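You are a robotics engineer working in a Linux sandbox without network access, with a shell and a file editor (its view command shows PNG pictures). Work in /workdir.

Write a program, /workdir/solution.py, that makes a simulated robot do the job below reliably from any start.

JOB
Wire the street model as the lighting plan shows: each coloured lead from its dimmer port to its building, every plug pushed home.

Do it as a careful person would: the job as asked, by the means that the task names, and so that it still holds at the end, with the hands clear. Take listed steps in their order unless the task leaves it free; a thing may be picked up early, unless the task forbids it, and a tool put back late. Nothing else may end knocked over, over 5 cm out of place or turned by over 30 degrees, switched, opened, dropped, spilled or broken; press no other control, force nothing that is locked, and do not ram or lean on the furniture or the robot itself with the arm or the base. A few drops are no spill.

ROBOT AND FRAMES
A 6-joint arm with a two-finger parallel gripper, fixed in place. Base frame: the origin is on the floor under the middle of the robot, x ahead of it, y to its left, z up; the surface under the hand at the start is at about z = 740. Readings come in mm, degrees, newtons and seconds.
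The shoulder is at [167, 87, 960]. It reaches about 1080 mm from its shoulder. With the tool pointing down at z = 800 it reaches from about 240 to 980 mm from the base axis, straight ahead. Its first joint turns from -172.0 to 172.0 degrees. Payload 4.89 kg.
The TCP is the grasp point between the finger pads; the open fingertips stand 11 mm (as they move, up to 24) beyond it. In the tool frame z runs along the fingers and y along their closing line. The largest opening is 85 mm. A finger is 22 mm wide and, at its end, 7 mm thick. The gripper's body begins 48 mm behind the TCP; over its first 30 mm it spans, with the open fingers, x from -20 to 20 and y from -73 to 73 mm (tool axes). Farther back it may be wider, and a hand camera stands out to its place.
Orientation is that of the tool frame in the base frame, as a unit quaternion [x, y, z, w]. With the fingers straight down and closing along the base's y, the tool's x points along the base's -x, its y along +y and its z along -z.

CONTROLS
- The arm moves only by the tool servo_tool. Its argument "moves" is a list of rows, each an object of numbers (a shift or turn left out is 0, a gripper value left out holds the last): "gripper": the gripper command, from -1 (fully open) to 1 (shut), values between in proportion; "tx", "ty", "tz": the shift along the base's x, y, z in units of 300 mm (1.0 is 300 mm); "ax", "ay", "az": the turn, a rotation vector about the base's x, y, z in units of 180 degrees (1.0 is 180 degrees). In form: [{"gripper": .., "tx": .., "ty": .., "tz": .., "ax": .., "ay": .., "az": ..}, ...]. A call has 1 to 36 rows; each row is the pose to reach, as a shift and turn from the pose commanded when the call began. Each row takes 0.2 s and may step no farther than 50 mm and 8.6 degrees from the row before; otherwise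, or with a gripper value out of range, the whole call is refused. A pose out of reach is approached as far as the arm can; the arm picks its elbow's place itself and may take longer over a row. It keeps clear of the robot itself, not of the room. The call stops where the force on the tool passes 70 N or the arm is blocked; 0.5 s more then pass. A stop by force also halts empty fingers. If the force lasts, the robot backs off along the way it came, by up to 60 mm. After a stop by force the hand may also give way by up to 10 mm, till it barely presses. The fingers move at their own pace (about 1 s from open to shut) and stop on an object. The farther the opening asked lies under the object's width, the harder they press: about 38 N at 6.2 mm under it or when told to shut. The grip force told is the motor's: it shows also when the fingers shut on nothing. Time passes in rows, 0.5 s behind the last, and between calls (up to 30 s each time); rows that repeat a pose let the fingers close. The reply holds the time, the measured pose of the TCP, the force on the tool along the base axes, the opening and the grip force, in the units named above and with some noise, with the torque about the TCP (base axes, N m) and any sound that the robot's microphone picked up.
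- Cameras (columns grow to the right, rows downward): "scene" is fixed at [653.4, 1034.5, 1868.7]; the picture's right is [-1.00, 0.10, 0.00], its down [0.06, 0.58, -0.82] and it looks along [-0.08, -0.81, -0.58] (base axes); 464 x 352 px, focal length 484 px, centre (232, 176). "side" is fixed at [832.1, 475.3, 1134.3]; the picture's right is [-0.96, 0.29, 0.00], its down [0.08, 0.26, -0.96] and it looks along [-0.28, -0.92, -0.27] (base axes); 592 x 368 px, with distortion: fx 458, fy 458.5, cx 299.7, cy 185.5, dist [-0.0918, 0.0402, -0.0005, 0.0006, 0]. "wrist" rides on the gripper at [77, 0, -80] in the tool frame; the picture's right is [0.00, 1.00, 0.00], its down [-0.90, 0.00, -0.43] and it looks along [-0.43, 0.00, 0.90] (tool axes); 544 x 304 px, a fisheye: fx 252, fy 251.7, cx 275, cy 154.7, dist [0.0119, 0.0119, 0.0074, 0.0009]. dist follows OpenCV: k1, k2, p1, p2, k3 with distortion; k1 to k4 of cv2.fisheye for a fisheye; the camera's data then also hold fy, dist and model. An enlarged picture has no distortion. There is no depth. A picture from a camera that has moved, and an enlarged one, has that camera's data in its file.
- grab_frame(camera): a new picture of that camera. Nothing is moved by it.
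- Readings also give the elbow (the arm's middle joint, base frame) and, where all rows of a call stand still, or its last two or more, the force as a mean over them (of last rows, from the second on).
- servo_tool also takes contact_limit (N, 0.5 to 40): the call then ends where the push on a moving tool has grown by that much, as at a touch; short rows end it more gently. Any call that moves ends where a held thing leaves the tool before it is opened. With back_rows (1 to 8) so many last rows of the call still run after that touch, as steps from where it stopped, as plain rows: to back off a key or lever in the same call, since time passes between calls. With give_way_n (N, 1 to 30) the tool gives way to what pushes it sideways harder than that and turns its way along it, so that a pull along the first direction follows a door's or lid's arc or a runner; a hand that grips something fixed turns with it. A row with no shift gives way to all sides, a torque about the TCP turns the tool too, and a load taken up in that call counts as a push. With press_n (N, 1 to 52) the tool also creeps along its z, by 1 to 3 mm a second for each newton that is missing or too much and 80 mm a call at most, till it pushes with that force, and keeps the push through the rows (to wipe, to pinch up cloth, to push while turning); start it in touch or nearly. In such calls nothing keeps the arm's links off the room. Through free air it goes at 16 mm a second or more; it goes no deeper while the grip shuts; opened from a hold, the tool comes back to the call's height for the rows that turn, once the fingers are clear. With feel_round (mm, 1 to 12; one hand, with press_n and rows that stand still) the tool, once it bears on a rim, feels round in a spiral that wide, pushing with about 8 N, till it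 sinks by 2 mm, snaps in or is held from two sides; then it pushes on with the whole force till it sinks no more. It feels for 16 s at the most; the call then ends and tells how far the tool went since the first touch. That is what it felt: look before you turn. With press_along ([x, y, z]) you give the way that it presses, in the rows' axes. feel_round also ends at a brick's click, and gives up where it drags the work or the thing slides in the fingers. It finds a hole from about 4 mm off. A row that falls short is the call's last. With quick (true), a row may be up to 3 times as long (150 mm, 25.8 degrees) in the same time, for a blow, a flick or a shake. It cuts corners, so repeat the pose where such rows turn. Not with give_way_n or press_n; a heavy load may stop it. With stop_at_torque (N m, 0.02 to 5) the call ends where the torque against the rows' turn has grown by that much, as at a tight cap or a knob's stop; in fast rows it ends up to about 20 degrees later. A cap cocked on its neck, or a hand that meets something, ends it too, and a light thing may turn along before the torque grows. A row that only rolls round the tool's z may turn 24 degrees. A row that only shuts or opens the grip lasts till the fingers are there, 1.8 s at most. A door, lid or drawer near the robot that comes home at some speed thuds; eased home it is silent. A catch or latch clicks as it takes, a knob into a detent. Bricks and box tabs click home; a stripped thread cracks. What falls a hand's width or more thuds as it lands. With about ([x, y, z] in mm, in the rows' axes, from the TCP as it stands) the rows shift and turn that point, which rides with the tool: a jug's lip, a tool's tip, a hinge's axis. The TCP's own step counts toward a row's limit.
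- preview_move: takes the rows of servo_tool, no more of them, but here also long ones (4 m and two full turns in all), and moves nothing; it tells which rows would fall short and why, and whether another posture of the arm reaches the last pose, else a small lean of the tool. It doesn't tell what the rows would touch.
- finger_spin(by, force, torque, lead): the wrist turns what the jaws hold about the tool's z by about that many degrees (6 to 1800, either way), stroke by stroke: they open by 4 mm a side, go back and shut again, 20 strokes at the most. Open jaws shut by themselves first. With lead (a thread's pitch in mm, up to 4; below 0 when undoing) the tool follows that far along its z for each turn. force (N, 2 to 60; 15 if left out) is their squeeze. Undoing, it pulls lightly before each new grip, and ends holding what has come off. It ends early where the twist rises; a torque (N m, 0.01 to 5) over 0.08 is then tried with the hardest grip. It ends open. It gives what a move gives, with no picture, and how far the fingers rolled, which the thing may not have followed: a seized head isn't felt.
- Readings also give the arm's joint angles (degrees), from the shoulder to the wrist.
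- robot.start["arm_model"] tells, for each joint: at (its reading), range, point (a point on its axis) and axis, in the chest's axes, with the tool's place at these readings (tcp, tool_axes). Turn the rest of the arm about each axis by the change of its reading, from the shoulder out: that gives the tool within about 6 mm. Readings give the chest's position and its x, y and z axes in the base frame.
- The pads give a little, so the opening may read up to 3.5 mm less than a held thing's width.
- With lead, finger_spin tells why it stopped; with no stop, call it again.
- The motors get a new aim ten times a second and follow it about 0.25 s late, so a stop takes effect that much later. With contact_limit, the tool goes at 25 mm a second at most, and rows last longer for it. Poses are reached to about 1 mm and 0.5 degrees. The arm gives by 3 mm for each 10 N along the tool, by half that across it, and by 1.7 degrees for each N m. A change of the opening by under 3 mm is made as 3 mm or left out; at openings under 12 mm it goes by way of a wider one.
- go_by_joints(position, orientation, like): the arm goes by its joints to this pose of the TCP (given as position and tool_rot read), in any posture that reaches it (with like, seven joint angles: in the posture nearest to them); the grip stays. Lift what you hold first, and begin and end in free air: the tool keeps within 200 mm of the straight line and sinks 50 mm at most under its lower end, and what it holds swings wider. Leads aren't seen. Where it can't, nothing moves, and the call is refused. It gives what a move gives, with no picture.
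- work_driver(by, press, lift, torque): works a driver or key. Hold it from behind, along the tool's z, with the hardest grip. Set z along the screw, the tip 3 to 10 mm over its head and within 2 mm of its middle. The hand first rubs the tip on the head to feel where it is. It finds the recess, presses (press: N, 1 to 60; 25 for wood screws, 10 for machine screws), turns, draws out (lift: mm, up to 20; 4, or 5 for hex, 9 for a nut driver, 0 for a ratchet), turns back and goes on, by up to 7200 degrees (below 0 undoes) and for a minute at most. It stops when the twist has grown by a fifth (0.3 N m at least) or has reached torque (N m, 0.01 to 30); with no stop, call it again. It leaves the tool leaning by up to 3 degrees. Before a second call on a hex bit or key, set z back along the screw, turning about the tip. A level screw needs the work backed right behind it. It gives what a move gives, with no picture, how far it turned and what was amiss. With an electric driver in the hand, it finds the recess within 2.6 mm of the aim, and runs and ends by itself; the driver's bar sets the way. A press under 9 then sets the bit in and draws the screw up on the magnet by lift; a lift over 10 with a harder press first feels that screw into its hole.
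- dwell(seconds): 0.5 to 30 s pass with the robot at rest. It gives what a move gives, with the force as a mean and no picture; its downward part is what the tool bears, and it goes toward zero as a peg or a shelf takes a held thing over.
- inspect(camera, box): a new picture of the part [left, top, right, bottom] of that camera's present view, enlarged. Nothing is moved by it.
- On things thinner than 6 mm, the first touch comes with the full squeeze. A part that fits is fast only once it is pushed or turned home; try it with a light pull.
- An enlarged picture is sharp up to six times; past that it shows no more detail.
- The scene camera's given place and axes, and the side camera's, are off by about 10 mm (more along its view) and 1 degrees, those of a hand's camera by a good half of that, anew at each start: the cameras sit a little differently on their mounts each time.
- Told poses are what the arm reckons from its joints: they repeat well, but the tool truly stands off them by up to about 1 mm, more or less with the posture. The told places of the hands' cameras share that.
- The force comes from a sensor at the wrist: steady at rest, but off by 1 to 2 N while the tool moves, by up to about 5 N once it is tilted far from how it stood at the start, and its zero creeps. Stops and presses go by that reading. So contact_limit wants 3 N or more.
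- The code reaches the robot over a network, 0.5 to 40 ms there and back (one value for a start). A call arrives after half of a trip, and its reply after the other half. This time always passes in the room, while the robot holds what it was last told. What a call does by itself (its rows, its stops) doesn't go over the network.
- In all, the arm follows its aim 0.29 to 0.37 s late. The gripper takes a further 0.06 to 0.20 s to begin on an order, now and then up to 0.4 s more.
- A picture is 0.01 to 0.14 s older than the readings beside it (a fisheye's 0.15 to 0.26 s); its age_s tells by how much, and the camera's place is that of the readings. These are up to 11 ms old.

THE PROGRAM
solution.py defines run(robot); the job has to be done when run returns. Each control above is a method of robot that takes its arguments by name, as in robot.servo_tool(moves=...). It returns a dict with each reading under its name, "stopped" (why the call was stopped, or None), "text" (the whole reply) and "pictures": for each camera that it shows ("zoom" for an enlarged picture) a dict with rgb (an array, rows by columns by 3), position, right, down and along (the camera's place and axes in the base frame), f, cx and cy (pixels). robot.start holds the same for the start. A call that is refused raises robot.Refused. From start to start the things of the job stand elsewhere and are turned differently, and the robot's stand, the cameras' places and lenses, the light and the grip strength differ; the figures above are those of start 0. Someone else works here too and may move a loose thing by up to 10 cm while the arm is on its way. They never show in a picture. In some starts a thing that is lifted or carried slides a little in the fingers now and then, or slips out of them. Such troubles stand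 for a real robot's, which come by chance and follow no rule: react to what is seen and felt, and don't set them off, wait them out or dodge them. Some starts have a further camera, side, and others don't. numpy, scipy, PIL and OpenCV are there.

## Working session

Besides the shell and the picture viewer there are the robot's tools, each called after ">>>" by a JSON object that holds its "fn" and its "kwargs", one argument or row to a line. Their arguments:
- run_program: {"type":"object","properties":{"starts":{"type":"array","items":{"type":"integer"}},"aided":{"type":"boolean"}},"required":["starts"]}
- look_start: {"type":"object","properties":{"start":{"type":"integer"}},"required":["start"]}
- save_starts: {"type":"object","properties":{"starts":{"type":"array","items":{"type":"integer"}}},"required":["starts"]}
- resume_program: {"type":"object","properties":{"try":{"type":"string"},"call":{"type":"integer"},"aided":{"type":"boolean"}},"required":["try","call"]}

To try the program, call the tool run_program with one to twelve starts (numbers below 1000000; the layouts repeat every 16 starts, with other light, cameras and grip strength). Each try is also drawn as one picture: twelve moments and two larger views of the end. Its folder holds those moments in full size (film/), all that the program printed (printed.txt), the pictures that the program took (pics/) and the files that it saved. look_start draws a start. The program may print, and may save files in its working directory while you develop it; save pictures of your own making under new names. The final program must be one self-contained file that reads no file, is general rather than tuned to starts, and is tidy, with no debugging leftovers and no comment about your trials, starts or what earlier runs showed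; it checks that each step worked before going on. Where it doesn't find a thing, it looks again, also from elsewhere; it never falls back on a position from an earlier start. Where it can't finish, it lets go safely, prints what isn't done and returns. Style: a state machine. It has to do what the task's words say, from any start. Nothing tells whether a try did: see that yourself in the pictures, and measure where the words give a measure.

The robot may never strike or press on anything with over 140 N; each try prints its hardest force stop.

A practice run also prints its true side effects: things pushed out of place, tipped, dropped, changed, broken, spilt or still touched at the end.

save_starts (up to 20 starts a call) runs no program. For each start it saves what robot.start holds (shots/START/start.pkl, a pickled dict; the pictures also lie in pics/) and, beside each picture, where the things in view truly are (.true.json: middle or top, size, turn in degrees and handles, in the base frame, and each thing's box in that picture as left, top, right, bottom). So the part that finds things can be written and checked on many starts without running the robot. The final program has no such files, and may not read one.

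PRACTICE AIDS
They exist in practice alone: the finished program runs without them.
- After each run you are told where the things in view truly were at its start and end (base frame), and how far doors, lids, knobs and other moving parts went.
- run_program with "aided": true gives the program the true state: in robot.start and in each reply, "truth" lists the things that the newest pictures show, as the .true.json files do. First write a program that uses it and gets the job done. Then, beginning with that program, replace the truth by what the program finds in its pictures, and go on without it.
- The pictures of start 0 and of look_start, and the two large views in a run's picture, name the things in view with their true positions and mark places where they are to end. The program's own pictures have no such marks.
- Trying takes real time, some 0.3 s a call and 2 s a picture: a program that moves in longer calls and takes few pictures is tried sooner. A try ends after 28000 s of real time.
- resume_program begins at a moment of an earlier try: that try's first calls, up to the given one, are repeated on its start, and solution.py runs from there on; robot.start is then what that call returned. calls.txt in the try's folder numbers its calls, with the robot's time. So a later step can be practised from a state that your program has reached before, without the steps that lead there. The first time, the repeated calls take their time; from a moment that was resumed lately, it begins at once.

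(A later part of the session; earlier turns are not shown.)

>>> {"fn": "run_program", "kwargs": {
  "starts": [16,17,18,19,20,21,22,23],
  "aided": true
}}

```text
start 16: the program ran to its end; ended at 51 s after 32 calls; force stops 0; side effects: none; picture: runs/010_start16/film.png
truly, at the start (base frame, mm): red model lead middle [199.0, -564.0, 743.0]; red plug middle [282.0, -662.0, 747.0], turned -149.0 degrees; red plug middle [245.0, -685.0, 747.0], turned -149.0 degrees; blue model lead middle [748.0, -223.0, 744.0]; blue plug middle [803.0, -291.0, 747.0], turned -105.0 degrees; blue plug middle [791.0, -334.0, 747.0], turned -105.0 degrees; yellow model lead middle [328.0, -574.0, 743.0]; yellow plug middle [363.0, -697.0, 747.0], turned -158.0 degrees; green model lead middle [804.0, -213.0, 743.0]; green plug middle [911.0, -285.0, 747.0], turned -134.0 degrees; green plug middle [881.0, -317.0, 747.0], turned -134.0 degrees; white model lead middle [64.0, -735.0, 743.0]; white plug middle [189.0, -768.0, 747.0], turned -115.0 degrees; white plug middle [170.0, -808.0, 747.0], turned -115.0 degrees
truly, at the end (base frame, mm): red model lead middle [199.0, -564.0, 743.0]; red plug middle [282.0, -662.0, 747.0], turned -149.0 degrees; red plug middle [245.0, -685.0, 747.0], turned -149.0 degrees; blue model lead middle [748.0, -223.0, 744.0]; blue plug middle [803.0, -291.0, 747.0], turned -105.0 degrees; blue plug middle [791.0, -334.0, 747.0], turned -105.0 degrees; yellow model lead middle [328.0, -574.0, 743.0]; yellow plug middle [404.0, -681.0, 747.0], turned -158.0 degrees; yellow plug middle [363.0, -697.0, 747.0], turned -158.0 degrees; green model lead middle [804.0, -213.0, 743.0]; green plug middle [911.0, -285.0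, 747.0], turned -134.0 degrees; green plug middle [881.0, -317.0, 747.0], turned -134.0 degrees; white model lead middle [64.0, -735.0, 743.0]; white plug middle [189.0, -768.0, 747.0], turned -115.0 degrees; white plug middle [170.0, -808.0, 747.0], turned -115.0 degrees
0.84 56 [ 486.5 -388.6  740.8] -44.96 [ 0.06  1.79 -2.75  0.53  0.01  0.07] 0.19

start 17: the program ran to its end; ended at 50 s after 32 calls; force stops 0; side effects: none; picture: runs/010_start17/film.png
truly, at the start (base frame, mm): red model lead middle [387.0, -775.0, 746.0]; red plug middle [516.0, -775.0, 747.0], turned -104.0 degrees; red plug middle [506.0, -818.0, 747.0], turned -104.0 degrees; blue model lead middle [798.0, -137.0, 743.0]; blue plug middle [916.0, -188.0, 747.0], turned -124.0 degrees; blue plug middle [892.0, -225.0, 747.0], turned -124.0 degrees; yellow model lead middle [430.0, -451.0, 743.0]; yellow plug middle [480.0, -570.0, 747.0], turned -167.0 degrees; yellow plug middle [437.0, -580.0, 747.0], turned -167.0 degrees; green model lead middle [936.0, -76.0, 743.0]; green plug middle [1049.0, -139.0, 747.0], turned -129.0 degrees; green plug middle [1021.0, -173.0, 747.0], turned -129.0 degrees; white model lead middle [303.0, -596.0, 743.0]; white plug middle [318.0, -724.0, 747.0], turned -164.0 degrees
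truly, at the end (base frame, mm): red model lead middle [387.0, -775.0, 746.0]; red plug middle [516.0, -775.0, 747.0], turned -104.0 degrees; red plug middle [506.0, -818.0, 747.0], turned -104.0 degrees; blue model lead middle [798.0, -137.0, 743.0]; blue plug middle [916.0, -188.0, 747.0], turned -124.0 degrees; blue plug middle [892.0, -225.0, 747.0], turned -124.0 degrees; yellow model lead middle [430.0, -451.0, 743.0]; yellow plug middle [480.0, -570.0, 747.0], turned -167.0 degrees; yellow plug middle [437.0, -580.0, 747.0], turned -167.0 degrees; green model lead middle [936.0, -76.0, 743.0]; green plug middle [1049.0, -139.0, 747.0], turned -129.0 degrees; green plug middle [1021.0, -173.0, 747.0], turned -129.0 degrees; white model lead middle [303.0, -596.0, 743.0]; white plug middle [360.0, -712.0, 747.0], turned -164.0 degrees; white plug middle [318.0, -724.0, 747.0], turned -164.0 degrees
0.85 55 [ 628.6 -388.1  740.3] -44.99 [ 2.86  1.95  5.28  0.    0.32 -0.64] 0.23

start 18: the program ran to its end; ended at 50 s after 32 calls; force stops 0; side effects: none; picture: runs/010_start18/film.png
truly, at the start (base frame, mm): red model lead middle [307.0, -497.0, 743.0]; red plug middle [403.0, -584.0, 747.0], turned -142.0 degrees; red plug middle [368.0, -611.0, 747.0], turned -142.0 degrees; blue model lead middle [829.0, 4.0, 743.0]; blue plug middle [882.0, -114.0, 747.0], turned -166.0 degrees; blue plug middle [840.0, -125.0, 747.0], turned -165.0 degrees; yellow model lead middle [438.0, -508.0, 743.0]; yellow plug middle [554.0, -564.0, 747.0], turned -126.0 degrees; yellow plug middle [528.0, -600.0, 747.0], turned -126.0 degrees; green model lead middle [963.0, -61.0, 743.0]; green plug middle [1057.0, -150.0, 747.0], turned -143.0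 degrees; green plug middle [1022.0, -176.0, 747.0], turned -143.0 degrees; white model lead middle [227.0, -607.0, 743.0]; white plug middle [346.0, -658.0, 747.0], turned -123.0 degrees; white plug middle [322.0, -695.0, 747.0], turned -123.0 degrees
truly, at the end (base frame, mm): red model lead middle [307.0, -497.0, 743.0]; red plug middle [403.0, -584.0, 747.0], turned -142.0 degrees; red plug middle [368.0, -611.0, 747.0], turned -142.0 degrees; blue model lead middle [829.0, 4.0, 743.0]; blue plug middle [882.0, -114.0, 747.0], turned -166.0 degrees; blue plug middle [840.0, -125.0, 747.0], turned -165.0 degrees; yellow model lead middle [438.0, -508.0, 743.0]; yellow plug middle [554.0, -564.0, 747.0], turned -126.0 degrees; yellow plug middle [528.0, -600.0, 747.0], turned -126.0 degrees; green model lead middle [963.0, -61.0, 743.0]; green plug middle [1057.0, -150.0, 747.0], turned -143.0 degrees; green plug middle [1022.0, -176.0, 747.0], turned -143.0 degrees; white model lead middle [227.0, -607.0, 743.0]; white plug middle [346.0, -658.0, 747.0], turned -123.0 degrees; white plug middle [322.0, -695.0, 747.0], turned -123.0 degrees
0.85 55 [ 594.7 -281.   739.7] -44.99 [ 0.03 -7.27 -7.27 -0.19 -0.22  0.25] 0.21

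start 19: the program ran to its end; ended at 49 s after 32 calls; force stops 0; side effects: none; picture: runs/010_start19/film.png
truly, at the start (base frame, mm): red model lead middle [428.0, -800.0, 745.0]; red plug middle [553.0, -834.0, 747.0], turned -120.0 degrees; red plug middle [531.0, -872.0, 747.0], turned -120.0 degrees; blue model lead middle [831.0, -221.0, 744.0]; blue plug middle [903.0, -327.0, 747.0], turned -156.0 degrees; blue plug middle [863.0, -347.0, 747.0], turned -155.0 degrees; yellow model lead middle [378.0, -608.0, 743.0]; yellow plug middle [442.0, -721.0, 747.0], turned -164.0 degrees; yellow plug middle [400.0, -733.0, 747.0], turned -164.0 degrees; green model lead middle [789.0, -190.0, 744.0]; green plug middle [919.0, -188.0, 747.0], turned -100.0 degrees; green plug middle [910.0, -233.0, 747.0], turned -98.0 degrees; white model lead middle [308.0, -790.0, 743.0]; white plug middle [372.0, -902.0, 747.0], turned -160.0 degrees; white plug middle [330.0, -917.0, 747.0], turned -160.0 degrees
truly, at the end (base frame, mm): red model lead middle [428.0, -800.0, 745.0]; red plug middle [553.0, -834.0, 747.0], turned -120.0 degrees; red plug middle [531.0, -872.0, 747.0], turned -120.0 degrees; blue model lead middle [831.0, -221.0, 744.0]; blue plug middle [903.0, -327.0, 747.0], turned -156.0 degrees; blue plug middle [863.0, -347.0, 747.0], turned -155.0 degrees; yellow model lead middle [378.0, -608.0, 743.0]; yellow plug middle [442.0, -721.0, 747.0], turned -164.0 degrees; yellow plug middle [400.0, -733.0, 747.0], turned -164.0 degrees; green model lead middle [789.0, -190.0, 744.0]; green plug middle [919.0, -188.0, 747.0], turned -100.0 degrees; green plug middle [910.0, -233.0, 747.0], turned -98.0 degrees; white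 model lead middle [308.0, -790.0, 743.0]; white plug middle [372.0, -902.0, 747.0], turned -160.0 degrees; white plug middle [330.0, -917.0, 747.0], turned -160.0 degrees
0.89 42 [ 558.7 -459.5  739.6] -45.03 [-2.88 -2.96 -3.04 -0.32  0.23 -0.  ] 0.17

start 20: the program crashed; ended at 33 s after 19 calls; force stops 0; side effects: none; picture: runs/010_start20/film.png
truly, at the start (base frame, mm): red model lead middle [269.0, -737.0, 744.0]; red plug middle [391.0, -775.0, 747.0], turned -121.0 degrees; blue model lead middle [750.0, -72.0, 743.0]; blue plug middle [794.0, -193.0, 747.0], turned -170.0 degrees; blue plug middle [750.0, -200.0, 747.0], turned -170.0 degrees; yellow model lead middle [241.0, -515.0, 743.0]; yellow plug middle [338.0, -601.0, 747.0], turned -141.0 degrees; yellow plug middle [304.0, -628.0, 747.0], turned -141.0 degrees; green model lead middle [736.0, -199.0, 744.0]; green plug middle [848.0, -241.0, 747.0], turned -106.0 degrees; green plug middle [836.0, -284.0, 747.0], turned -106.0 degrees; white model lead middle [282.0, -724.0, 745.0]; white plug middle [259.0, -850.0, 747.0], turned 174.0 degrees
truly, at the end (base frame, mm): red model lead middle [269.0, -737.0, 744.0]; blue model lead middle [750.0, -72.0, 743.0]; blue plug middle [794.0, -193.0, 747.0], turned -170.0 degrees; blue plug middle [750.0, -200.0, 747.0], turned -170.0 degrees; yellow model lead middle [241.0, -515.0, 743.0]; yellow plug middle [304.0, -628.0, 747.0], turned -141.0 degrees; green model lead middle [736.0, -199.0, 744.0]; green plug middle [848.0, -241.0, 747.0], turned -106.0 degrees; green plug middle [836.0, -284.0, 747.0], turned -106.0 degrees; white model lead middle [282.0, -724.0, 745.0]
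  return _methods._mean(a, axis=axis, dtype=dtype,
  ret = ret.dtype.type(ret / rcount)
0.87 4 [ 490.8 -388.6  739. ] -45.47 [ 2.36  6.02 -3.67 -0.35  0.39  0.13] 0.04
Traceback (most recent call last):
  File "solution.py", line 442, in run
    for k in (2, 6): keep(f'label{k}', sorted({id(s[0]): s[0] for s in sightings}.values(), key=lambda v: [id(s[0]) for s in sightings].index(id(v)))[k].corrected(arm.mount).seen_in(arm.frame))
                                       ~~~~~~~~~~~~~~~~~~~~~~~~~~~~~~~~~~~~~~~~~~~~~~~~~~~~~~~~~~~~~~~~~~~~~~~~~~~~~~~~~~~~~~~~~~~~~~~~~~~~~~~~~~~~~~^^^
IndexError: list index out of range

start 21: the program ran to its end; ended at 52 s after 32 calls; force stops 0; side effects: none; picture: runs/010_start21/film.png
truly, at the start (base frame, mm): red model lead middle [318.0, -732.0, 743.0]; red plug middle [426.0, -802.0, 747.0], turned -132.0 degrees; red plug middle [397.0, -834.0, 747.0], turned -132.0 degrees; blue model lead middle [691.0, -181.0, 743.0]; blue plug middle [800.0, -238.0, 747.0], turned -116.0 degrees; blue plug middle [781.0, -278.0, 747.0], turned -116.0 degrees; yellow model lead middle [326.0, -560.0, 743.0]; yellow plug middle [424.0, -647.0, 747.0], turned -148.0 degrees; yellow plug middle [387.0, -670.0, 747.0], turned -148.0 degrees; green model lead middle [812.0, -177.0, 743.0]; green plug middle [891.0, -275.0, 747.0], turned -143.0 degrees; green plug middle [856.0, -301.0, 747.0], turned -143.0 degrees; white model lead middle [158.0, -736.0, 743.0]; white plug middle [279.0, -781.0, 747.0], turned -120.0 degrees; white plug middle [257.0, -819.0, 747.0], turned -120.0 degrees
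truly, at the end (base frame, mm): red model lead middle [318.0, -732.0, 743.0]; red plug middle [426.0, -802.0, 747.0], turned -132.0 degrees; red plug middle [397.0, -834.0, 747.0], turned -132.0 degrees; blue model lead middle [691.0, -181.0, 743.0]; blue plug middle [800.0, -238.0, 747.0], turned -116.0 degrees; blue plug middle [781.0, -278.0, 747.0], turned -116.0 degrees; yellow model lead middle [326.0, -560.0, 743.0]; yellow plug middle [424.0, -647.0, 747.0], turned -148.0 degrees; yellow plug middle [387.0, -670.0, 747.0], turned -148.0 degrees; green model lead middle [812.0, -177.0, 743.0]; green plug middle [891.0, -275.0, 747.0], turned -143.0 degrees; green plug middle [856.0, -301.0, 747.0], turned -143.0 degrees; white model lead middle [158.0, -736.0, 743.0]; white plug middle [279.0, -781.0, 747.0], turned -120.0 degrees; white plug middle [257.0, -819.0, 747.0], turned -120.0 degrees
0.82 56 [ 487.9 -388.   740.8] -44.98 [ 1.78  1.55 -6.97  0.33 -0.08 -0.33] 0.15

start 22: the program ran to its end; ended at 50 s after 32 calls; force stops 0; side effects: none; picture: runs/010_start22/film.png
truly, at the start (base frame, mm): red model lead middle [248.0, -620.0, 743.0]; red plug middle [328.0, -721.0, 747.0], turned -151.0 degrees; red plug middle [290.0, -742.0, 747.0], turned -151.0 degrees; blue model lead middle [786.0, -253.0, 743.0]; blue plug middle [903.0, -306.0, 747.0], turned -123.0 degrees; blue plug middle [879.0, -343.0, 747.0], turned -123.0 degrees; yellow model lead middle [355.0, -676.0, 743.0]; yellow plug middle [462.0, -738.0, 747.0], turned -119.0 degrees; yellow plug middle [441.0, -777.0, 747.0], turned -119.0 degrees; green model lead middle [814.0, -120.0, 743.0]; green plug middle [940.0, -148.0, 747.0], turned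 -112.0 degrees; green plug middle [924.0, -189.0, 747.0], turned -112.0 degrees; white model lead middle [306.0, -796.0, 743.0]; white plug middle [379.0, -902.0, 747.0], turned -155.0 degrees; white plug middle [339.0, -920.0, 747.0], turned -155.0 degrees
truly, at the end (base frame, mm): red model lead middle [248.0, -620.0, 743.0]; red plug middle [328.0, -721.0, 747.0], turned -151.0 degrees; red plug middle [290.0, -742.0, 747.0], turned -151.0 degrees; blue model lead middle [786.0, -253.0, 743.0]; blue plug middle [903.0, -306.0, 747.0], turned -123.0 degrees; blue plug middle [879.0, -343.0, 747.0], turned -123.0 degrees; yellow model lead middle [355.0, -676.0, 743.0]; yellow plug middle [462.0, -738.0, 747.0], turned -119.0 degrees; yellow plug middle [441.0, -777.0, 747.0], turned -119.0 degrees; green model lead middle [814.0, -120.0, 743.0]; green plug middle [940.0, -148.0, 747.0], turned -112.0 degrees; green plug middle [924.0, -189.0, 747.0], turned -112.0 degrees; white model lead middle [306.0, -796.0, 743.0]; white plug middle [379.0, -902.0, 747.0], turned -155.0 degrees; white plug middle [339.0, -920.0, 747.0], turned -155.0 degrees
0.87 51 [ 557.3 -460.6  739.6] -45.01 [-3.3   2.96  7.85 -0.57  0.38 -0.02] 0.22

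start 23: the program ran to its end; ended at 51 s after 32 calls; force stops 0; side effects: none; picture: runs/010_start23/film.png
truly, at the start (base frame, mm): red model lead middle [418.0, -718.0, 743.0]; red plug middle [531.0, -776.0, 747.0], turned -122.0 degrees; red plug middle [508.0, -813.0, 747.0], turned -122.0 degrees; blue model lead middle [954.0, -222.0, 743.0]; blue plug middle [1041.0, -321.0, 747.0], turned -160.0 degrees; blue plug middle [1000.0, -335.0, 747.0], turned -160.0 degrees; yellow model lead middle [481.0, -579.0, 743.0]; yellow plug middle [560.0, -685.0, 747.0], turned -166.0 degrees; yellow plug middle [517.0, -696.0, 747.0], turned -166.0 degrees; green model lead middle [904.0, -167.0, 744.0]; green plug middle [1021.0, -199.0, 747.0], turned -101.0 degrees; green plug middle [1013.0, -243.0, 747.0], turned -101.0 degrees; white model lead middle [274.0, -725.0, 743.0]; white plug middle [401.0, -751.0, 747.0], turned -111.0 degrees; white plug middle [385.0, -792.0, 747.0], turned -111.0 degrees
truly, at the end (base frame, mm): red model lead middle [418.0, -718.0, 743.0]; red plug middle [531.0, -776.0, 747.0], turned -122.0 degrees; red plug middle [508.0, -813.0, 747.0], turned -122.0 degrees; blue model lead middle [954.0, -222.0, 743.0]; blue plug middle [1041.0, -321.0, 747.0], turned -160.0 degrees; blue plug middle [1000.0, -335.0, 747.0], turned -160.0 degrees; yellow model lead middle [481.0, -579.0, 743.0]; yellow plug middle [560.0, -685.0, 747.0], turned -166.0 degrees; yellow plug middle [517.0, -696.0, 747.0], turned -166.0 degrees; green model lead middle [904.0, -167.0, 744.0]; green plug middle [1021.0, -199.0, 747.0], turned -101.0 degrees; green plug middle [1013.0, -243.0, 747.0], turned -101.0 degrees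; white model lead middle [274.0, -725.0, 743.0]; white plug middle [401.0, -751.0, 747.0], turned -111.0 degrees; white plug middle [385.0, -792.0, 747.0], turned -111.0 degrees
0.8 54 [ 629.5 -389.4  741.3] -44.89 [-1.65 -3.29 10.79 -0.14  0.44  0.57] 0.27
```

>>> {"fn": "run_program", "kwargs": {
  "starts": [24,25,26,27,28,29,30,31],
  "aided": true
}}

```text
start 24: the program ran to its end; ended at 50 s after 32 calls; force stops 0; side effects: none; picture: runs/011_start24/film.png
truly, at the start (base frame, mm): red model lead middle [450.0, -719.0, 743.0]; red plug middle [528.0, -822.0, 747.0], turned -152.0 degrees; red plug middle [489.0, -843.0, 747.0], turned -153.0 degrees; blue model lead middle [811.0, -161.0, 743.0]; blue plug middle [894.0, -259.0, 747.0], turned -150.0 degrees; blue plug middle [856.0, -281.0, 747.0], turned -150.0 degrees; yellow model lead middle [479.0, -669.0, 744.0]; yellow plug middle [566.0, -697.0, 747.0], turned -147.0 degrees; green model lead middle [907.0, -233.0, 743.0]; green plug middle [969.0, -331.0, 747.0], turned -136.0 degrees; green plug middle [937.0, -361.0, 747.0], turned -136.0 degrees; white model lead middle [199.0, -659.0, 743.0]; white plug middle [295.0, -746.0, 747.0], turned -142.0 degrees; white plug middle [260.0, -773.0, 747.0], turned -142.0 degrees
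truly, at the end (base frame, mm): red model lead middle [450.0, -719.0, 743.0]; red plug middle [528.0, -822.0, 747.0], turned -152.0 degrees; red plug middle [489.0, -843.0, 747.0], turned -153.0 degrees; blue model lead middle [811.0, -161.0, 743.0]; blue plug middle [894.0, -259.0, 747.0], turned -150.0 degrees; blue plug middle [856.0, -281.0, 747.0], turned -150.0 degrees; yellow model lead middle [479.0, -669.0, 744.0]; yellow plug middle [595.0, -658.0, 747.0], turned -143.0 degrees; yellow plug middle [566.0, -697.0, 747.0], turned -147.0 degrees; green model lead middle [907.0, -233.0, 743.0]; green plug middle [969.0, -331.0, 747.0], turned -136.0 degrees; green plug middle [937.0, -361.0, 747.0], turned -136.0 degrees; white model lead middle [199.0, -659.0, 743.0]; white plug middle [295.0, -746.0, 747.0], turned -142.0 degrees; white plug middle [260.0, -773.0, 747.0], turned -142.0 degrees
0.88 55 [ 592.9 -423.7  740.3] -44.91 [ 1.44  6.16 -0.52 -0.24  0.57 -0.07] 0.18

start 25: the program ran to its end; ended at 51 s after 32 calls; force stops 0; side effects: none; picture: runs/011_start25/film.png
truly, at the start (base frame, mm): red model lead middle [385.0, -545.0, 744.0]; red plug middle [472.0, -641.0, 747.0], turned -141.0 degrees; red plug middle [436.0, -663.0, 747.0], turned -147.0 degrees; blue model lead middle [938.0, -200.0, 743.0]; blue plug middle [1050.0, -240.0, 747.0], turned -103.0 degrees; blue plug middle [1040.0, -283.0, 747.0], turned -103.0 degrees; yellow model lead middle [448.0, -543.0, 743.0]; yellow plug middle [561.0, -609.0, 747.0], turned -128.0 degrees; yellow plug middle [531.0, -640.0, 747.0], turned -134.0 degrees; green model lead middle [955.0, -49.0, 743.0]; green plug middle [1064.0, -120.0, 747.0], turned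 -133.0 degrees; green plug middle [1034.0, -152.0, 747.0], turned -133.0 degrees; white model lead middle [413.0, -712.0, 743.0]; white plug middle [510.0, -796.0, 747.0], turned -141.0 degrees; white plug middle [476.0, -824.0, 747.0], turned -141.0 degrees
truly, at the end (base frame, mm): red model lead middle [385.0, -545.0, 744.0]; red plug middle [472.0, -641.0, 747.0], turned -141.0 degrees; red plug middle [436.0, -663.0, 747.0], turned -147.0 degrees; blue model lead middle [938.0, -200.0, 743.0]; blue plug middle [1050.0, -240.0, 747.0], turned -103.0 degrees; blue plug middle [1040.0, -283.0, 747.0], turned -103.0 degrees; yellow model lead middle [448.0, -543.0, 743.0]; yellow plug middle [561.0, -609.0, 747.0], turned -128.0 degrees; yellow plug middle [531.0, -640.0, 747.0], turned -134.0 degrees; green model lead middle [955.0, -49.0, 743.0]; green plug middle [1064.0, -120.0, 747.0], turned -133.0 degrees; green plug middle [1034.0, -152.0, 747.0], turned -133.0 degrees; white model lead middle [413.0, -712.0, 743.0]; white plug middle [510.0, -796.0, 747.0], turned -141.0 degrees; white plug middle [476.0, -824.0, 747.0], turned -141.0 degrees
0.86 55 [ 664.3 -353.8  740.4] -45.07 [  2.64   1.35 -16.51   0.2   -0.25   0.24] 0.21

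start 26: the program ran to its end; ended at 54 s after 32 calls; force stops 0; side effects: none; picture: runs/011_start26/film.png
truly, at the start (base frame, mm): red model lead middle [487.0, -656.0, 743.0]; red plug middle [602.0, -702.0, 747.0], turned -161.0 degrees; red plug middle [561.0, -716.0, 747.0], turned -161.0 degrees; blue model lead middle [779.0, -78.0, 743.0]; blue plug middle [879.0, -158.0, 747.0], turned -136.0 degrees; blue plug middle [850.0, -185.0, 747.0], turned -139.0 degrees; yellow model lead middle [327.0, -542.0, 743.0]; yellow plug middle [450.0, -580.0, 747.0], turned -117.0 degrees; yellow plug middle [430.0, -619.0, 747.0], turned -117.0 degrees; green model lead middle [887.0, -69.0, 743.0]; green plug middle [999.0, -136.0, 747.0], turned -125.0 degrees; green plug middle [972.0, -164.0, 747.0], turned -128.0 degrees; white model lead middle [264.0, -736.0, 743.0]; white plug middle [389.0, -766.0, 747.0], turned -113.0 degrees; white plug middle [372.0, -806.0, 747.0], turned -113.0 degrees
truly, at the end (base frame, mm): red model lead middle [487.0, -656.0, 743.0]; red plug middle [602.0, -702.0, 747.0], turned -161.0 degrees; red plug middle [561.0, -716.0, 747.0], turned -161.0 degrees; blue model lead middle [779.0, -78.0, 743.0]; blue plug middle [879.0, -158.0, 747.0], turned -136.0 degrees; blue plug middle [850.0, -185.0, 747.0], turned -139.0 degrees; yellow model lead middle [327.0, -542.0, 743.0]; yellow plug middle [450.0, -580.0, 747.0], turned -117.0 degrees; yellow plug middle [430.0, -619.0, 747.0], turned -117.0 degrees; green model lead middle [887.0, -69.0, 743.0]; green plug middle [999.0, -136.0, 747.0], turned -125.0 degrees; green plug middle [972.0, -164.0, 747.0], turned -128.0 degrees; white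 model lead middle [264.0, -736.0, 743.0]; white plug middle [389.0, -766.0, 747.0], turned -113.0 degrees; white plug middle [372.0, -806.0, 747.0], turned -113.0 degrees
0.77 55 [ 593.3 -353.   740.2] -44.88 [ 1.54  0.16  0.46 -0.74  0.36  0.38] 0.22

start 27: the program ran to its end; ended at 51 s after 32 calls; force stops 0; side effects: none; picture: runs/011_start27/film.png
truly, at the start (base frame, mm): red model lead middle [308.0, -688.0, 743.0]; red plug middle [414.0, -762.0, 747.0], turned -134.0 degrees; red plug middle [383.0, -794.0, 747.0], turned -135.0 degrees; blue model lead middle [680.0, -179.0, 743.0]; blue plug middle [794.0, -213.0, 747.0], turned -100.0 degrees; blue plug middle [786.0, -256.0, 747.0], turned -100.0 degrees; yellow model lead middle [275.0, -573.0, 743.0]; yellow plug middle [377.0, -653.0, 747.0], turned -138.0 degrees; yellow plug middle [348.0, -679.0, 747.0], turned -134.0 degrees; green model lead middle [857.0, -78.0, 743.0]; green plug middle [951.0, -166.0, 747.0], turned -143.0 degrees; green plug middle [916.0, -193.0, 747.0], turned -143.0 degrees; white model lead middle [90.0, -664.0, 743.0]; white plug middle [186.0, -751.0, 747.0], turned -142.0 degrees; white plug middle [151.0, -778.0, 747.0], turned -142.0 degrees
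truly, at the end (base frame, mm): red model lead middle [308.0, -688.0, 743.0]; red plug middle [414.0, -762.0, 747.0], turned -134.0 degrees; red plug middle [383.0, -794.0, 747.0], turned -135.0 degrees; blue model lead middle [680.0, -179.0, 743.0]; blue plug middle [794.0, -213.0, 747.0], turned -100.0 degrees; blue plug middle [786.0, -256.0, 747.0], turned -100.0 degrees; yellow model lead middle [275.0, -573.0, 743.0]; yellow plug middle [377.0, -653.0, 747.0], turned -138.0 degrees; yellow plug middle [348.0, -679.0, 747.0], turned -134.0 degrees; green model lead middle [857.0, -78.0, 743.0]; green plug middle [951.0, -166.0, 747.0], turned -143.0 degrees; green plug middle [916.0, -193.0, 747.0], turned -143.0 degrees; white model lead middle [90.0, -664.0, 743.0]; white plug middle [186.0, -751.0, 747.0], turned -142.0 degrees; white plug middle [151.0, -778.0, 747.0], turned -142.0 degrees
0.79 54 [ 487.6 -389.4  740.1] -45.01 [-6.19 -5.46  6.49  0.58  0.03 -0.4 ] 0.15

start 28: the program ran to its end; ended at 50 s after 32 calls; force stops 0; side effects: none; picture: runs/011_start28/film.png
truly, at the start (base frame, mm): red model lead middle [456.0, -750.0, 744.0]; red plug middle [581.0, -789.0, 747.0], turned -124.0 degrees; red plug middle [557.0, -825.0, 747.0], turned -124.0 degrees; blue model lead middle [838.0, -239.0, 743.0]; yellow model lead middle [413.0, -575.0, 743.0]; yellow plug middle [490.0, -680.0, 747.0], turned -158.0 degrees; yellow plug middle [450.0, -696.0, 747.0], turned -158.0 degrees; green model lead middle [835.0, -108.0, 743.0]; green plug middle [955.0, -154.0, 747.0], turned -121.0 degrees; green plug middle [933.0, -192.0, 747.0], turned -121.0 degrees; white model lead middle [365.0, -782.0, 743.0];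 white plug middle [494.0, -780.0, 747.0], turned -99.0 degrees; white plug middle [487.0, -824.0, 747.0], turned -99.0 degrees
truly, at the end (base frame, mm): red model lead middle [456.0, -750.0, 744.0]; red plug middle [581.0, -789.0, 747.0], turned -124.0 degrees; red plug middle [557.0, -825.0, 747.0], turned -124.0 degrees; blue model lead middle [838.0, -239.0, 743.0]; blue plug middle [909.0, -349.0, 747.0], turned -119.0 degrees; yellow model lead middle [413.0, -575.0, 743.0]; yellow plug middle [490.0, -680.0, 747.0], turned -158.0 degrees; yellow plug middle [450.0, -696.0, 747.0], turned -158.0 degrees; green model lead middle [835.0, -108.0, 743.0]; green plug middle [955.0, -154.0, 747.0], turned -121.0 degrees; green plug middle [933.0, -192.0, 747.0], turned -121.0 degrees; white model lead middle [365.0, -782.0, 743.0]; white plug middle [494.0, -780.0, 747.0], turned -99.0 degrees; white plug middle [487.0, -824.0, 747.0], turned -99.0 degrees
0.8 56 [ 592.8 -423.9  740.2] -44.93 [-4.34 -6.45 -1.42  0.38 -0.17  0.07] 0.3

start 29: the program ran to its end; ended at 52 s after 32 calls; force stops 0; side effects: none; picture: runs/011_start29/film.png
truly, at the start (base frame, mm): red model lead middle [368.0, -666.0, 748.0]; red plug middle [459.0, -757.0, 747.0], turned -148.0 degrees; red plug middle [421.0, -780.0, 747.0], turned -148.0 degrees; blue model lead middle [806.0, -118.0, 743.0]; blue plug middle [860.0, -235.0, 747.0], turned -165.0 degrees; blue plug middle [818.0, -246.0, 747.0], turned -165.0 degrees; yellow model lead middle [275.0, -668.0, 743.0]; yellow plug middle [404.0, -666.0, 747.0], turned -99.0 degrees; yellow plug middle [397.0, -710.0, 747.0], turned -99.0 degrees; green model lead middle [792.0, -17.0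, 744.0]; green plug middle [900.0, -89.0, 747.0], turned -134.0 degrees; green plug middle [869.0, -120.0, 747.0], turned -134.0 degrees; white model lead middle [204.0, -613.0, 744.0]; white plug middle [275.0, -721.0, 747.0], turned -155.0 degrees; white plug middle [235.0, -739.0, 747.0], turned -156.0 degrees; lighting plan middle [715.0, -589.0, 872.0], turned -131.0 degrees
truly, at the end (base frame, mm): red model lead middle [368.0, -666.0, 748.0]; red plug middle [459.0, -757.0, 747.0], turned -148.0 degrees; red plug middle [421.0, -780.0, 747.0], turned -148.0 degrees; blue model lead middle [806.0, -118.0, 743.0]; blue plug middle [860.0, -235.0, 747.0], turned -165.0 degrees; blue plug middle [818.0, -246.0, 747.0], turned -165.0 degrees; yellow model lead middle [275.0, -668.0, 743.0]; yellow plug middle [404.0, -666.0, 747.0], turned -99.0 degrees; yellow plug middle [397.0, -710.0, 747.0], turned -99.0 degrees; green model lead middle [792.0, -17.0, 744.0]; green plug middle [900.0, -89.0, 747.0], turned -134.0 degrees; green plug middle [869.0, -120.0, 747.0], turned -134.0 degrees; white model lead middle [204.0, -613.0, 744.0]; white plug middle [275.0, -721.0, 747.0], turned -155.0 degrees; white plug middle [235.0, -739.0, 747.0], turned -156.0 degrees
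0.83 55 [ 522.7 -351.8  740.1] -44.99 [-0.78  2.51  5.    0.08 -0.33  0.17] 0.15

start 30: the program ran to its end; ended at 52 s after 32 calls; force stops 0; side effects: none; picture: runs/011_start30/film.png
truly, at the start (base frame, mm): red model lead middle [195.0, -606.0, 744.0]; red plug middle [306.0, -685.0, 747.0], turned -136.0 degrees; red plug middle [264.0, -708.0, 747.0], turned -130.0 degrees; blue model lead middle [670.0, -123.0, 743.0]; blue plug middle [769.0, -205.0, 747.0], turned -139.0 degrees; blue plug middle [736.0, -234.0, 747.0], turned -139.0 degrees; yellow model lead middle [251.0, -590.0, 743.0]; yellow plug middle [379.0, -605.0, 747.0], turned -109.0 degrees; yellow plug middle [367.0, -647.0, 747.0], turned -110.0 degrees; green model lead middle [827.0, -153.0, 743.0]; green plug middle [937.0, -219.0, 747.0], turned -131.0 degrees; green plug middle [908.0, -252.0, 747.0], turned -131.0 degrees; white model lead middle [191.0, -731.0, 743.0]; white plug middle [268.0, -834.0, 747.0], turned -153.0 degrees; white plug middle [229.0, -854.0, 747.0], turned -153.0 degrees
truly, at the end (base frame, mm): red model lead middle [195.0, -606.0, 744.0]; red plug middle [306.0, -685.0, 747.0], turned -136.0 degrees; red plug middle [264.0, -708.0, 747.0], turned -130.0 degrees; blue model lead middle [670.0, -123.0, 743.0]; blue plug middle [769.0, -205.0, 747.0], turned -139.0 degrees; blue plug middle [736.0, -234.0, 747.0], turned -139.0 degrees; yellow model lead middle [251.0, -590.0, 743.0]; yellow plug middle [379.0, -605.0, 747.0], turned -109.0 degrees; yellow plug middle [367.0, -647.0, 747.0], turned -110.0 degrees; green model lead middle [827.0, -153.0, 743.0]; green plug middle [937.0, -219.0, 747.0], turned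 -131.0 degrees; green plug middle [908.0, -252.0, 747.0], turned -131.0 degrees; white model lead middle [191.0, -731.0, 743.0]; white plug middle [268.0, -834.0, 747.0], turned -153.0 degrees; white plug middle [229.0, -854.0, 747.0], turned -153.0 degrees
0.85 54 [ 488.1 -389.1  741. ] -44.96 [-3.49 -1.63  1.55  0.17 -0.03 -0.3 ] 0.21

start 31: the program ran to its end; ended at 51 s after 32 calls; force stops 0; side effects: none; picture: runs/011_start31/film.png
truly, at the start (base frame, mm): red model lead middle [318.0, -715.0, 744.0]; red plug middle [411.0, -804.0, 747.0], turned -138.0 degrees; red plug middle [377.0, -829.0, 747.0], turned -144.0 degrees; blue model lead middle [813.0, -193.0, 743.0]; blue plug middle [882.0, -302.0, 747.0], turned -157.0 degrees; blue plug middle [842.0, -319.0, 747.0], turned -157.0 degrees; yellow model lead middle [368.0, -692.0, 744.0]; yellow plug middle [487.0, -718.0, 747.0], turned -114.0 degrees; yellow plug middle [481.0, -770.0, 747.0], turned -121.0 degrees; green model lead middle [859.0, -68.0, 743.0]; green plug middle [936.0, -172.0, 747.0], turned -153.0 degrees; green plug middle [897.0, -191.0, 747.0], turned -153.0 degrees; white model lead middle [204.0, -785.0, 743.0]; white plug middle [322.0, -836.0, 747.0], turned -123.0 degrees; white plug middle [298.0, -872.0, 747.0], turned -123.0 degrees
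truly, at the end (base frame, mm): red model lead middle [318.0, -715.0, 744.0]; red plug middle [411.0, -804.0, 747.0], turned -138.0 degrees; red plug middle [377.0, -829.0, 747.0], turned -144.0 degrees; blue model lead middle [813.0, -193.0, 743.0]; blue plug middle [882.0, -302.0, 747.0], turned -157.0 degrees; blue plug middle [842.0, -319.0, 747.0], turned -157.0 degrees; yellow model lead middle [368.0, -692.0, 744.0]; yellow plug middle [487.0, -718.0, 747.0], turned -114.0 degrees; yellow plug middle [481.0, -770.0, 747.0], turned -121.0 degrees; green model lead middle [859.0, -68.0, 743.0]; green plug middle [936.0, -172.0, 747.0], turned -153.0 degrees; green plug middle [897.0, -191.0, 747.0], turned -153.0 degrees; white model lead middle [204.0, -785.0, 743.0]; white plug middle [322.0, -836.0, 747.0], turned -123.0 degrees; white plug middle [298.0, -872.0, 747.0], turned -123.0 degrees
0.89 53 [ 592.5 -495.5  739. ] -45.13 [ 3.39 -1.99 -6.44 -0.02 -0.17 -0.56] 0.52
```

```bash
cd /workdir; ls dev runs; cat dev/build.sh; cat dev/p0_head.py dev/p1_model.py
```

```text
dev:
build.sh
cam.py
lib.py
mont.py
p0_head.py
p1_model.py
p5_arm.py
t_collect.py
xlib.py

runs:
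002_start2
003_start0
004_start0
005_start0
005_start1
005_start10
005_start11
005_start2
005_start3
005_start4
005_start5
005_start6
005_start7
005_start8
005_start9
006_start0
007_start0
008_start0
009_start9
010_start16
010_start17
010_start18
010_start19
010_start20
010_start21
010_start22
010_start23
011_start24
011_start25
011_start26
011_start27
011_start28
011_start29
011_start30
011_start31
#!/bin/sh
# usage: build.sh [extra files]
cd /workdir; cat dev/p[0-9]*_*.py "$@" > solution.py; python3 -m py_compile solution.py && date
"""Wires the street model as its lighting plan shows.

The program is a state machine (class Job). Everything is measured with the wrist camera:
the model's sockets, which also calibrate the camera, the plan, and the leads.

Lengths are in mm, angles in degrees. Most work is done in the model's frame: the origin is
on the table under the dimmer's middle port, x points into the sockets, y to the left, z up.
"""
import copy
import itertools
import math
from dataclasses import dataclass

import cv2
import numpy as np
from scipy import ndimage
from scipy.optimize import least_squares, linear_sum_assignment
from scipy.spatial.transform import Rotation

# The street model.
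TABLE_Z = 740.0
SOCKET_Y = np.array([243.0, 185.0, 127.0, 72.0, 36.0, 0.0, -36.0, -72.0, -127.0, -185.0])
SOCKET_Z = 37.7
PORTS = (3, 4, 5, 6, 7)
BUILDINGS = (0, 1, 2, 8, 9)
DIMMER_TOP = 68.0
MODEL_BOXES = (((0, 98, 0), (130, 272, 67)), ((0, -90, 0), (90, 90, 69)),
               ((0, -215, 0), (130, -98, 67)), ((60, 102, 60), (126, 272, 135)),
               ((60, -155, 60), (126, -100, 120)), ((60, -210, 60), (126, -160, 150)))

# The leads. A plug's place is the middle of its body; its axis points to the pin.
COLOURS = ("red", "blue", "yellow", "green", "white")
PLUG_R = 7.0
BODY = 15.0
PIN = 24.5
BOOT = 25.0
CORD_R = 2.0
CORD_LENGTH = 430.0

UP = np.array([0.0, 0.0, 1.0])


def unit(v):
    return v / (np.linalg.norm(v, axis=-1, keepdims=True) + 1e-12)


def heading(yaw):
    return np.array([math.cos(math.radians(yaw)), math.sin(math.radians(yaw)), 0.0])


def yaw_of(v):
    return math.degrees(math.atan2(v[1], v[0]))


def wrap(angle):
    return (angle + 180.0) % 360.0 - 180.0


def turn(axis, angle):
    return Rotation.from_euler(axis, angle, degrees=True).as_matrix()


def tool_axes(yaw, pitch):
    """Fingers down and leaning forward by pitch, the camera behind them, facing along yaw."""
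    return turn("z", yaw) @ turn("y", -pitch) @ np.diag([-1.0, 1.0, -1.0])


def disc(radius):
    n = 2 * int(round(radius)) + 1
    return cv2.getStructuringElement(cv2.MORPH_ELLIPSE, (n, n))


class Frame:
    """An upright frame, given in the robot's base frame."""

    def __init__(self, origin, yaw):
        self.origin = np.array(origin, float)
        self.yaw = float(yaw)
        self.axes = turn("z", yaw)

    def to_base(self, points):
        return np.asarray(points, float) @ self.axes.T + self.origin

    def from_base(self, points):
        return (np.asarray(points, float) - self.origin) @ self.axes


class View:
    """A picture with its camera."""

    def __init__(self, data):
        self.rgb = np.ascontiguousarray(data["rgb"])
        self.place = np.array(data["position"], float)
        self.axes = Rotation.from_matrix([data["right"], data["down"], data["along"]]).as_matrix()
        self.focal = np.array([data["f"], data.get("fy", data["f"])], float)
        self.centre = np.array([data["cx"], data["cy"]], float)
        self.fisheye = np.array(data["dist"], float) if data.get("model") == "fisheye" else None
        self.size = np.array(self.rgb.shape[1::-1])

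    def corrected(self, mount):
        """The same picture from a camera that sits off its told place by mount (shift, turn)."""
        view = copy.copy(self)
        view.place = self.place + mount[:3] @ self.axes
        view.axes = Rotation.from_rotvec(mount[3:], degrees=True).as_matrix().T @ self.axes
        return view

    def seen_in(self, frame):
        view = copy.copy(self)
        view.place = frame.from_base(self.place)
        view.axes = self.axes @ frame.axes
        return view

    def project(self, points):
        q = (np.asarray(points, float) - self.place) @ self.axes.T
        if self.fisheye is None:
            flat = q[..., :2] / np.maximum(q[..., 2:], 1e-3)
        else:
            radius = np.hypot(q[..., 0], q[..., 1]) + 1e-9
            angle = np.arctan2(radius, q[..., 2])
            bent = angle * np.polyval([*self.fisheye[::-1], 1.0], angle ** 2)
            flat = q[..., :2] * (bent / radius)[..., None]
        return self.centre + self.focal * flat

    def ray(self, pixels):
        """Directions through pixels of an enlarged (undistorted) picture."""
        flat = (np.asarray(pixels, float) - self.centre) / self.focal
        return unit(np.concatenate([flat, np.ones_like(flat[..., :1])], -1) @ self.axes)

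    def shows(self, points, margin=2):
        pixels = self.project(points)
        return np.all((pixels > margin) & (pixels < self.size - margin), axis=-1)

    def sample(self, points, image=None):
        return sample(self.rgb if image is None else image, self.project(points))


def sample(image, pixels):
    pixels = np.clip(pixels - 0.5, -1e4, 1e4).astype(np.float32)
    return cv2.remap(image, pixels[..., 0], pixels[..., 1], cv2.INTER_LINEAR,
                     borderMode=cv2.BORDER_REPLICATE)


def plane(corner, across, down, columns, rows):
    """The points of a grid: picture columns step by across, rows by down."""
    return (np.asarray(corner, float) + np.arange(columns)[None, :, None] * np.asarray(across)
            + np.arange(rows)[:, None, None] * np.asarray(down))


# ---------------------------------------------------------------- finding the model

def correlation(image, pattern, region):
    """How well pattern fits image at each pixel (-1 to 1), compared over region only."""
    weight = region.astype(np.float32) / region.sum()
    pattern = pattern - (pattern * weight).sum()
    mean = cv2.filter2D(image, -1, weight)
    spread = np.maximum(cv2.filter2D(image * image, -1, weight) - mean * mean, 0) + 60.0
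    return (cv2.filter2D(image, -1, pattern * weight)
            / np.sqrt(spread * (pattern * pattern * weight).sum()))


def find_dimmer(view, reach=1100.0, step=4.0):
    """The model's rough frame from a picture taken from above, and how well it fits (0 to 1).

    It looks for the dimmer's dark top between the two light streets, with its five numerals.
    """
    count, half, behind_front = int(2 * reach / step), int(140 / step), 30.0
    grid = plane((-reach, -reach, TABLE_Z + DIMMER_TOP), (step, 0, 0), (0, step, 0), count, count)
    top = view.sample(grid, view.rgb.mean(2).astype(np.float32))
    usable = view.shows(grid, 25) & (unit(grid - view.place)[..., 2] < -0.55)

    def match(yaw):
        local = plane((-half * step, -half * step, 0), (step, 0, 0), (0, step, 0),
                      2 * half + 1, 2 * half + 1) @ turn("z", yaw)
        x, y = local[..., 0] + behind_front, local[..., 1]
        numerals = (abs(x - 19) < 12) & (abs((y + 18) % 36 - 18) < 7) & (abs(y) < 85)
        pattern = np.where(abs(y) > 98, 1.0, 0.8 * numerals).astype(np.float32)
        pattern = cv2.GaussianBlur(pattern, (0, 0), 0.8)
        whole = (x > 2) & (x < np.where(abs(y) < 88, 76, 56)) & (abs(y) < 130)
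        strip = (x > 4) & (x < 48) & (abs(y) < 86)
        score = np.minimum(correlation(top, pattern, whole), correlation(top, pattern, strip))
        score *= usable & (grid @ heading(yaw) > 200)
        best = np.unravel_index(np.argmax(score), score.shape)
        return score[best], yaw, grid[best]

    rough = max(map(match, range(-180, 180, 6)), key=lambda m: m[0])[1]
    score, yaw, point = max(map(match, range(rough - 5, rough + 6)), key=lambda m: m[0])
    return Frame(point - behind_front * heading(yaw) - DIMMER_TOP * UP, yaw), float(score)


def socket_places():
    return np.stack([np.zeros(len(SOCKET_Y)), SOCKET_Y, np.full(len(SOCKET_Y), SOCKET_Z)], 1)


def find_hole(view, guess, span):
    """The middle of a socket's dark hole on the model's front within span of guess, or None."""
    step, half = 0.25, 26
    count = 2 * (half + int(span / step)) + 1
    corner = guess + np.array([0.0, 1.0, 1.0]) * step * (count // 2)
    grid = plane(corner, (0, -step, 0), (0, 0, -step), count, count)
    if not view.shows(guess, 10):
        return None
    grey = view.sample(grid).mean(2).astype(np.float32)
    rows, columns = np.mgrid[-half:half + 1, -half:half + 1]
    radius = np.hypot(rows, columns) * step
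    scores = cv2.matchTemplate(grey, (radius > 3.2).astype(np.float32), cv2.TM_CCOEFF_NORMED)
    _, score, _, (left, top) = cv2.minMaxLoc(scores)
    patch = grey[top:top + 2 * half + 1, left:left + 2 * half + 1]
    light, dark = np.median(patch[(radius > 5) & (radius < 6.5)]), np.median(patch[radius < 2])
    if score < 0.85 or dark > 0.6 * light:
        return None
    weight = np.clip((light - patch) / (light - dark) - 0.15, 0, 0.7) * (radius < 5)
    return (grid[top:top + 2 * half + 1, left:left + 2 * half + 1]
            * weight[..., None]).sum((0, 1)) / weight.sum()


def fit_model(sightings, frame):
    """Fits the model's frame and the camera's mount to (told view, socket, pixel) sightings.

    Returns both, and the median misfit in pixels.
    """
    views = {id(view): view for view, _, _ in sightings}
    sockets = socket_places()

    def misfit(x):
        seen = {key: view.corrected(x[4:]).project(Frame(x[:3], x[3]).to_base(sockets))
                for key, view in views.items()}
        errors = [seen[id(view)][socket] - pixel for view, socket, pixel in sightings]
        prior = np.r_[(x[2] - TABLE_Z) / 10.0, x[4:7] / 20.0, x[7:] / 2.0]
        return np.concatenate(errors + [prior])

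    fit = least_squares(misfit, np.r_[frame.origin, frame.yaw, np.zeros(6)], loss="soft_l1",
                        f_scale=0.5)
    errors = np.linalg.norm(fit.fun[:2 * len(sightings)].reshape(-1, 2), axis=1)
    return Frame(fit.x[:3], fit.x[3]), fit.x[4:], float(np.median(errors))
```

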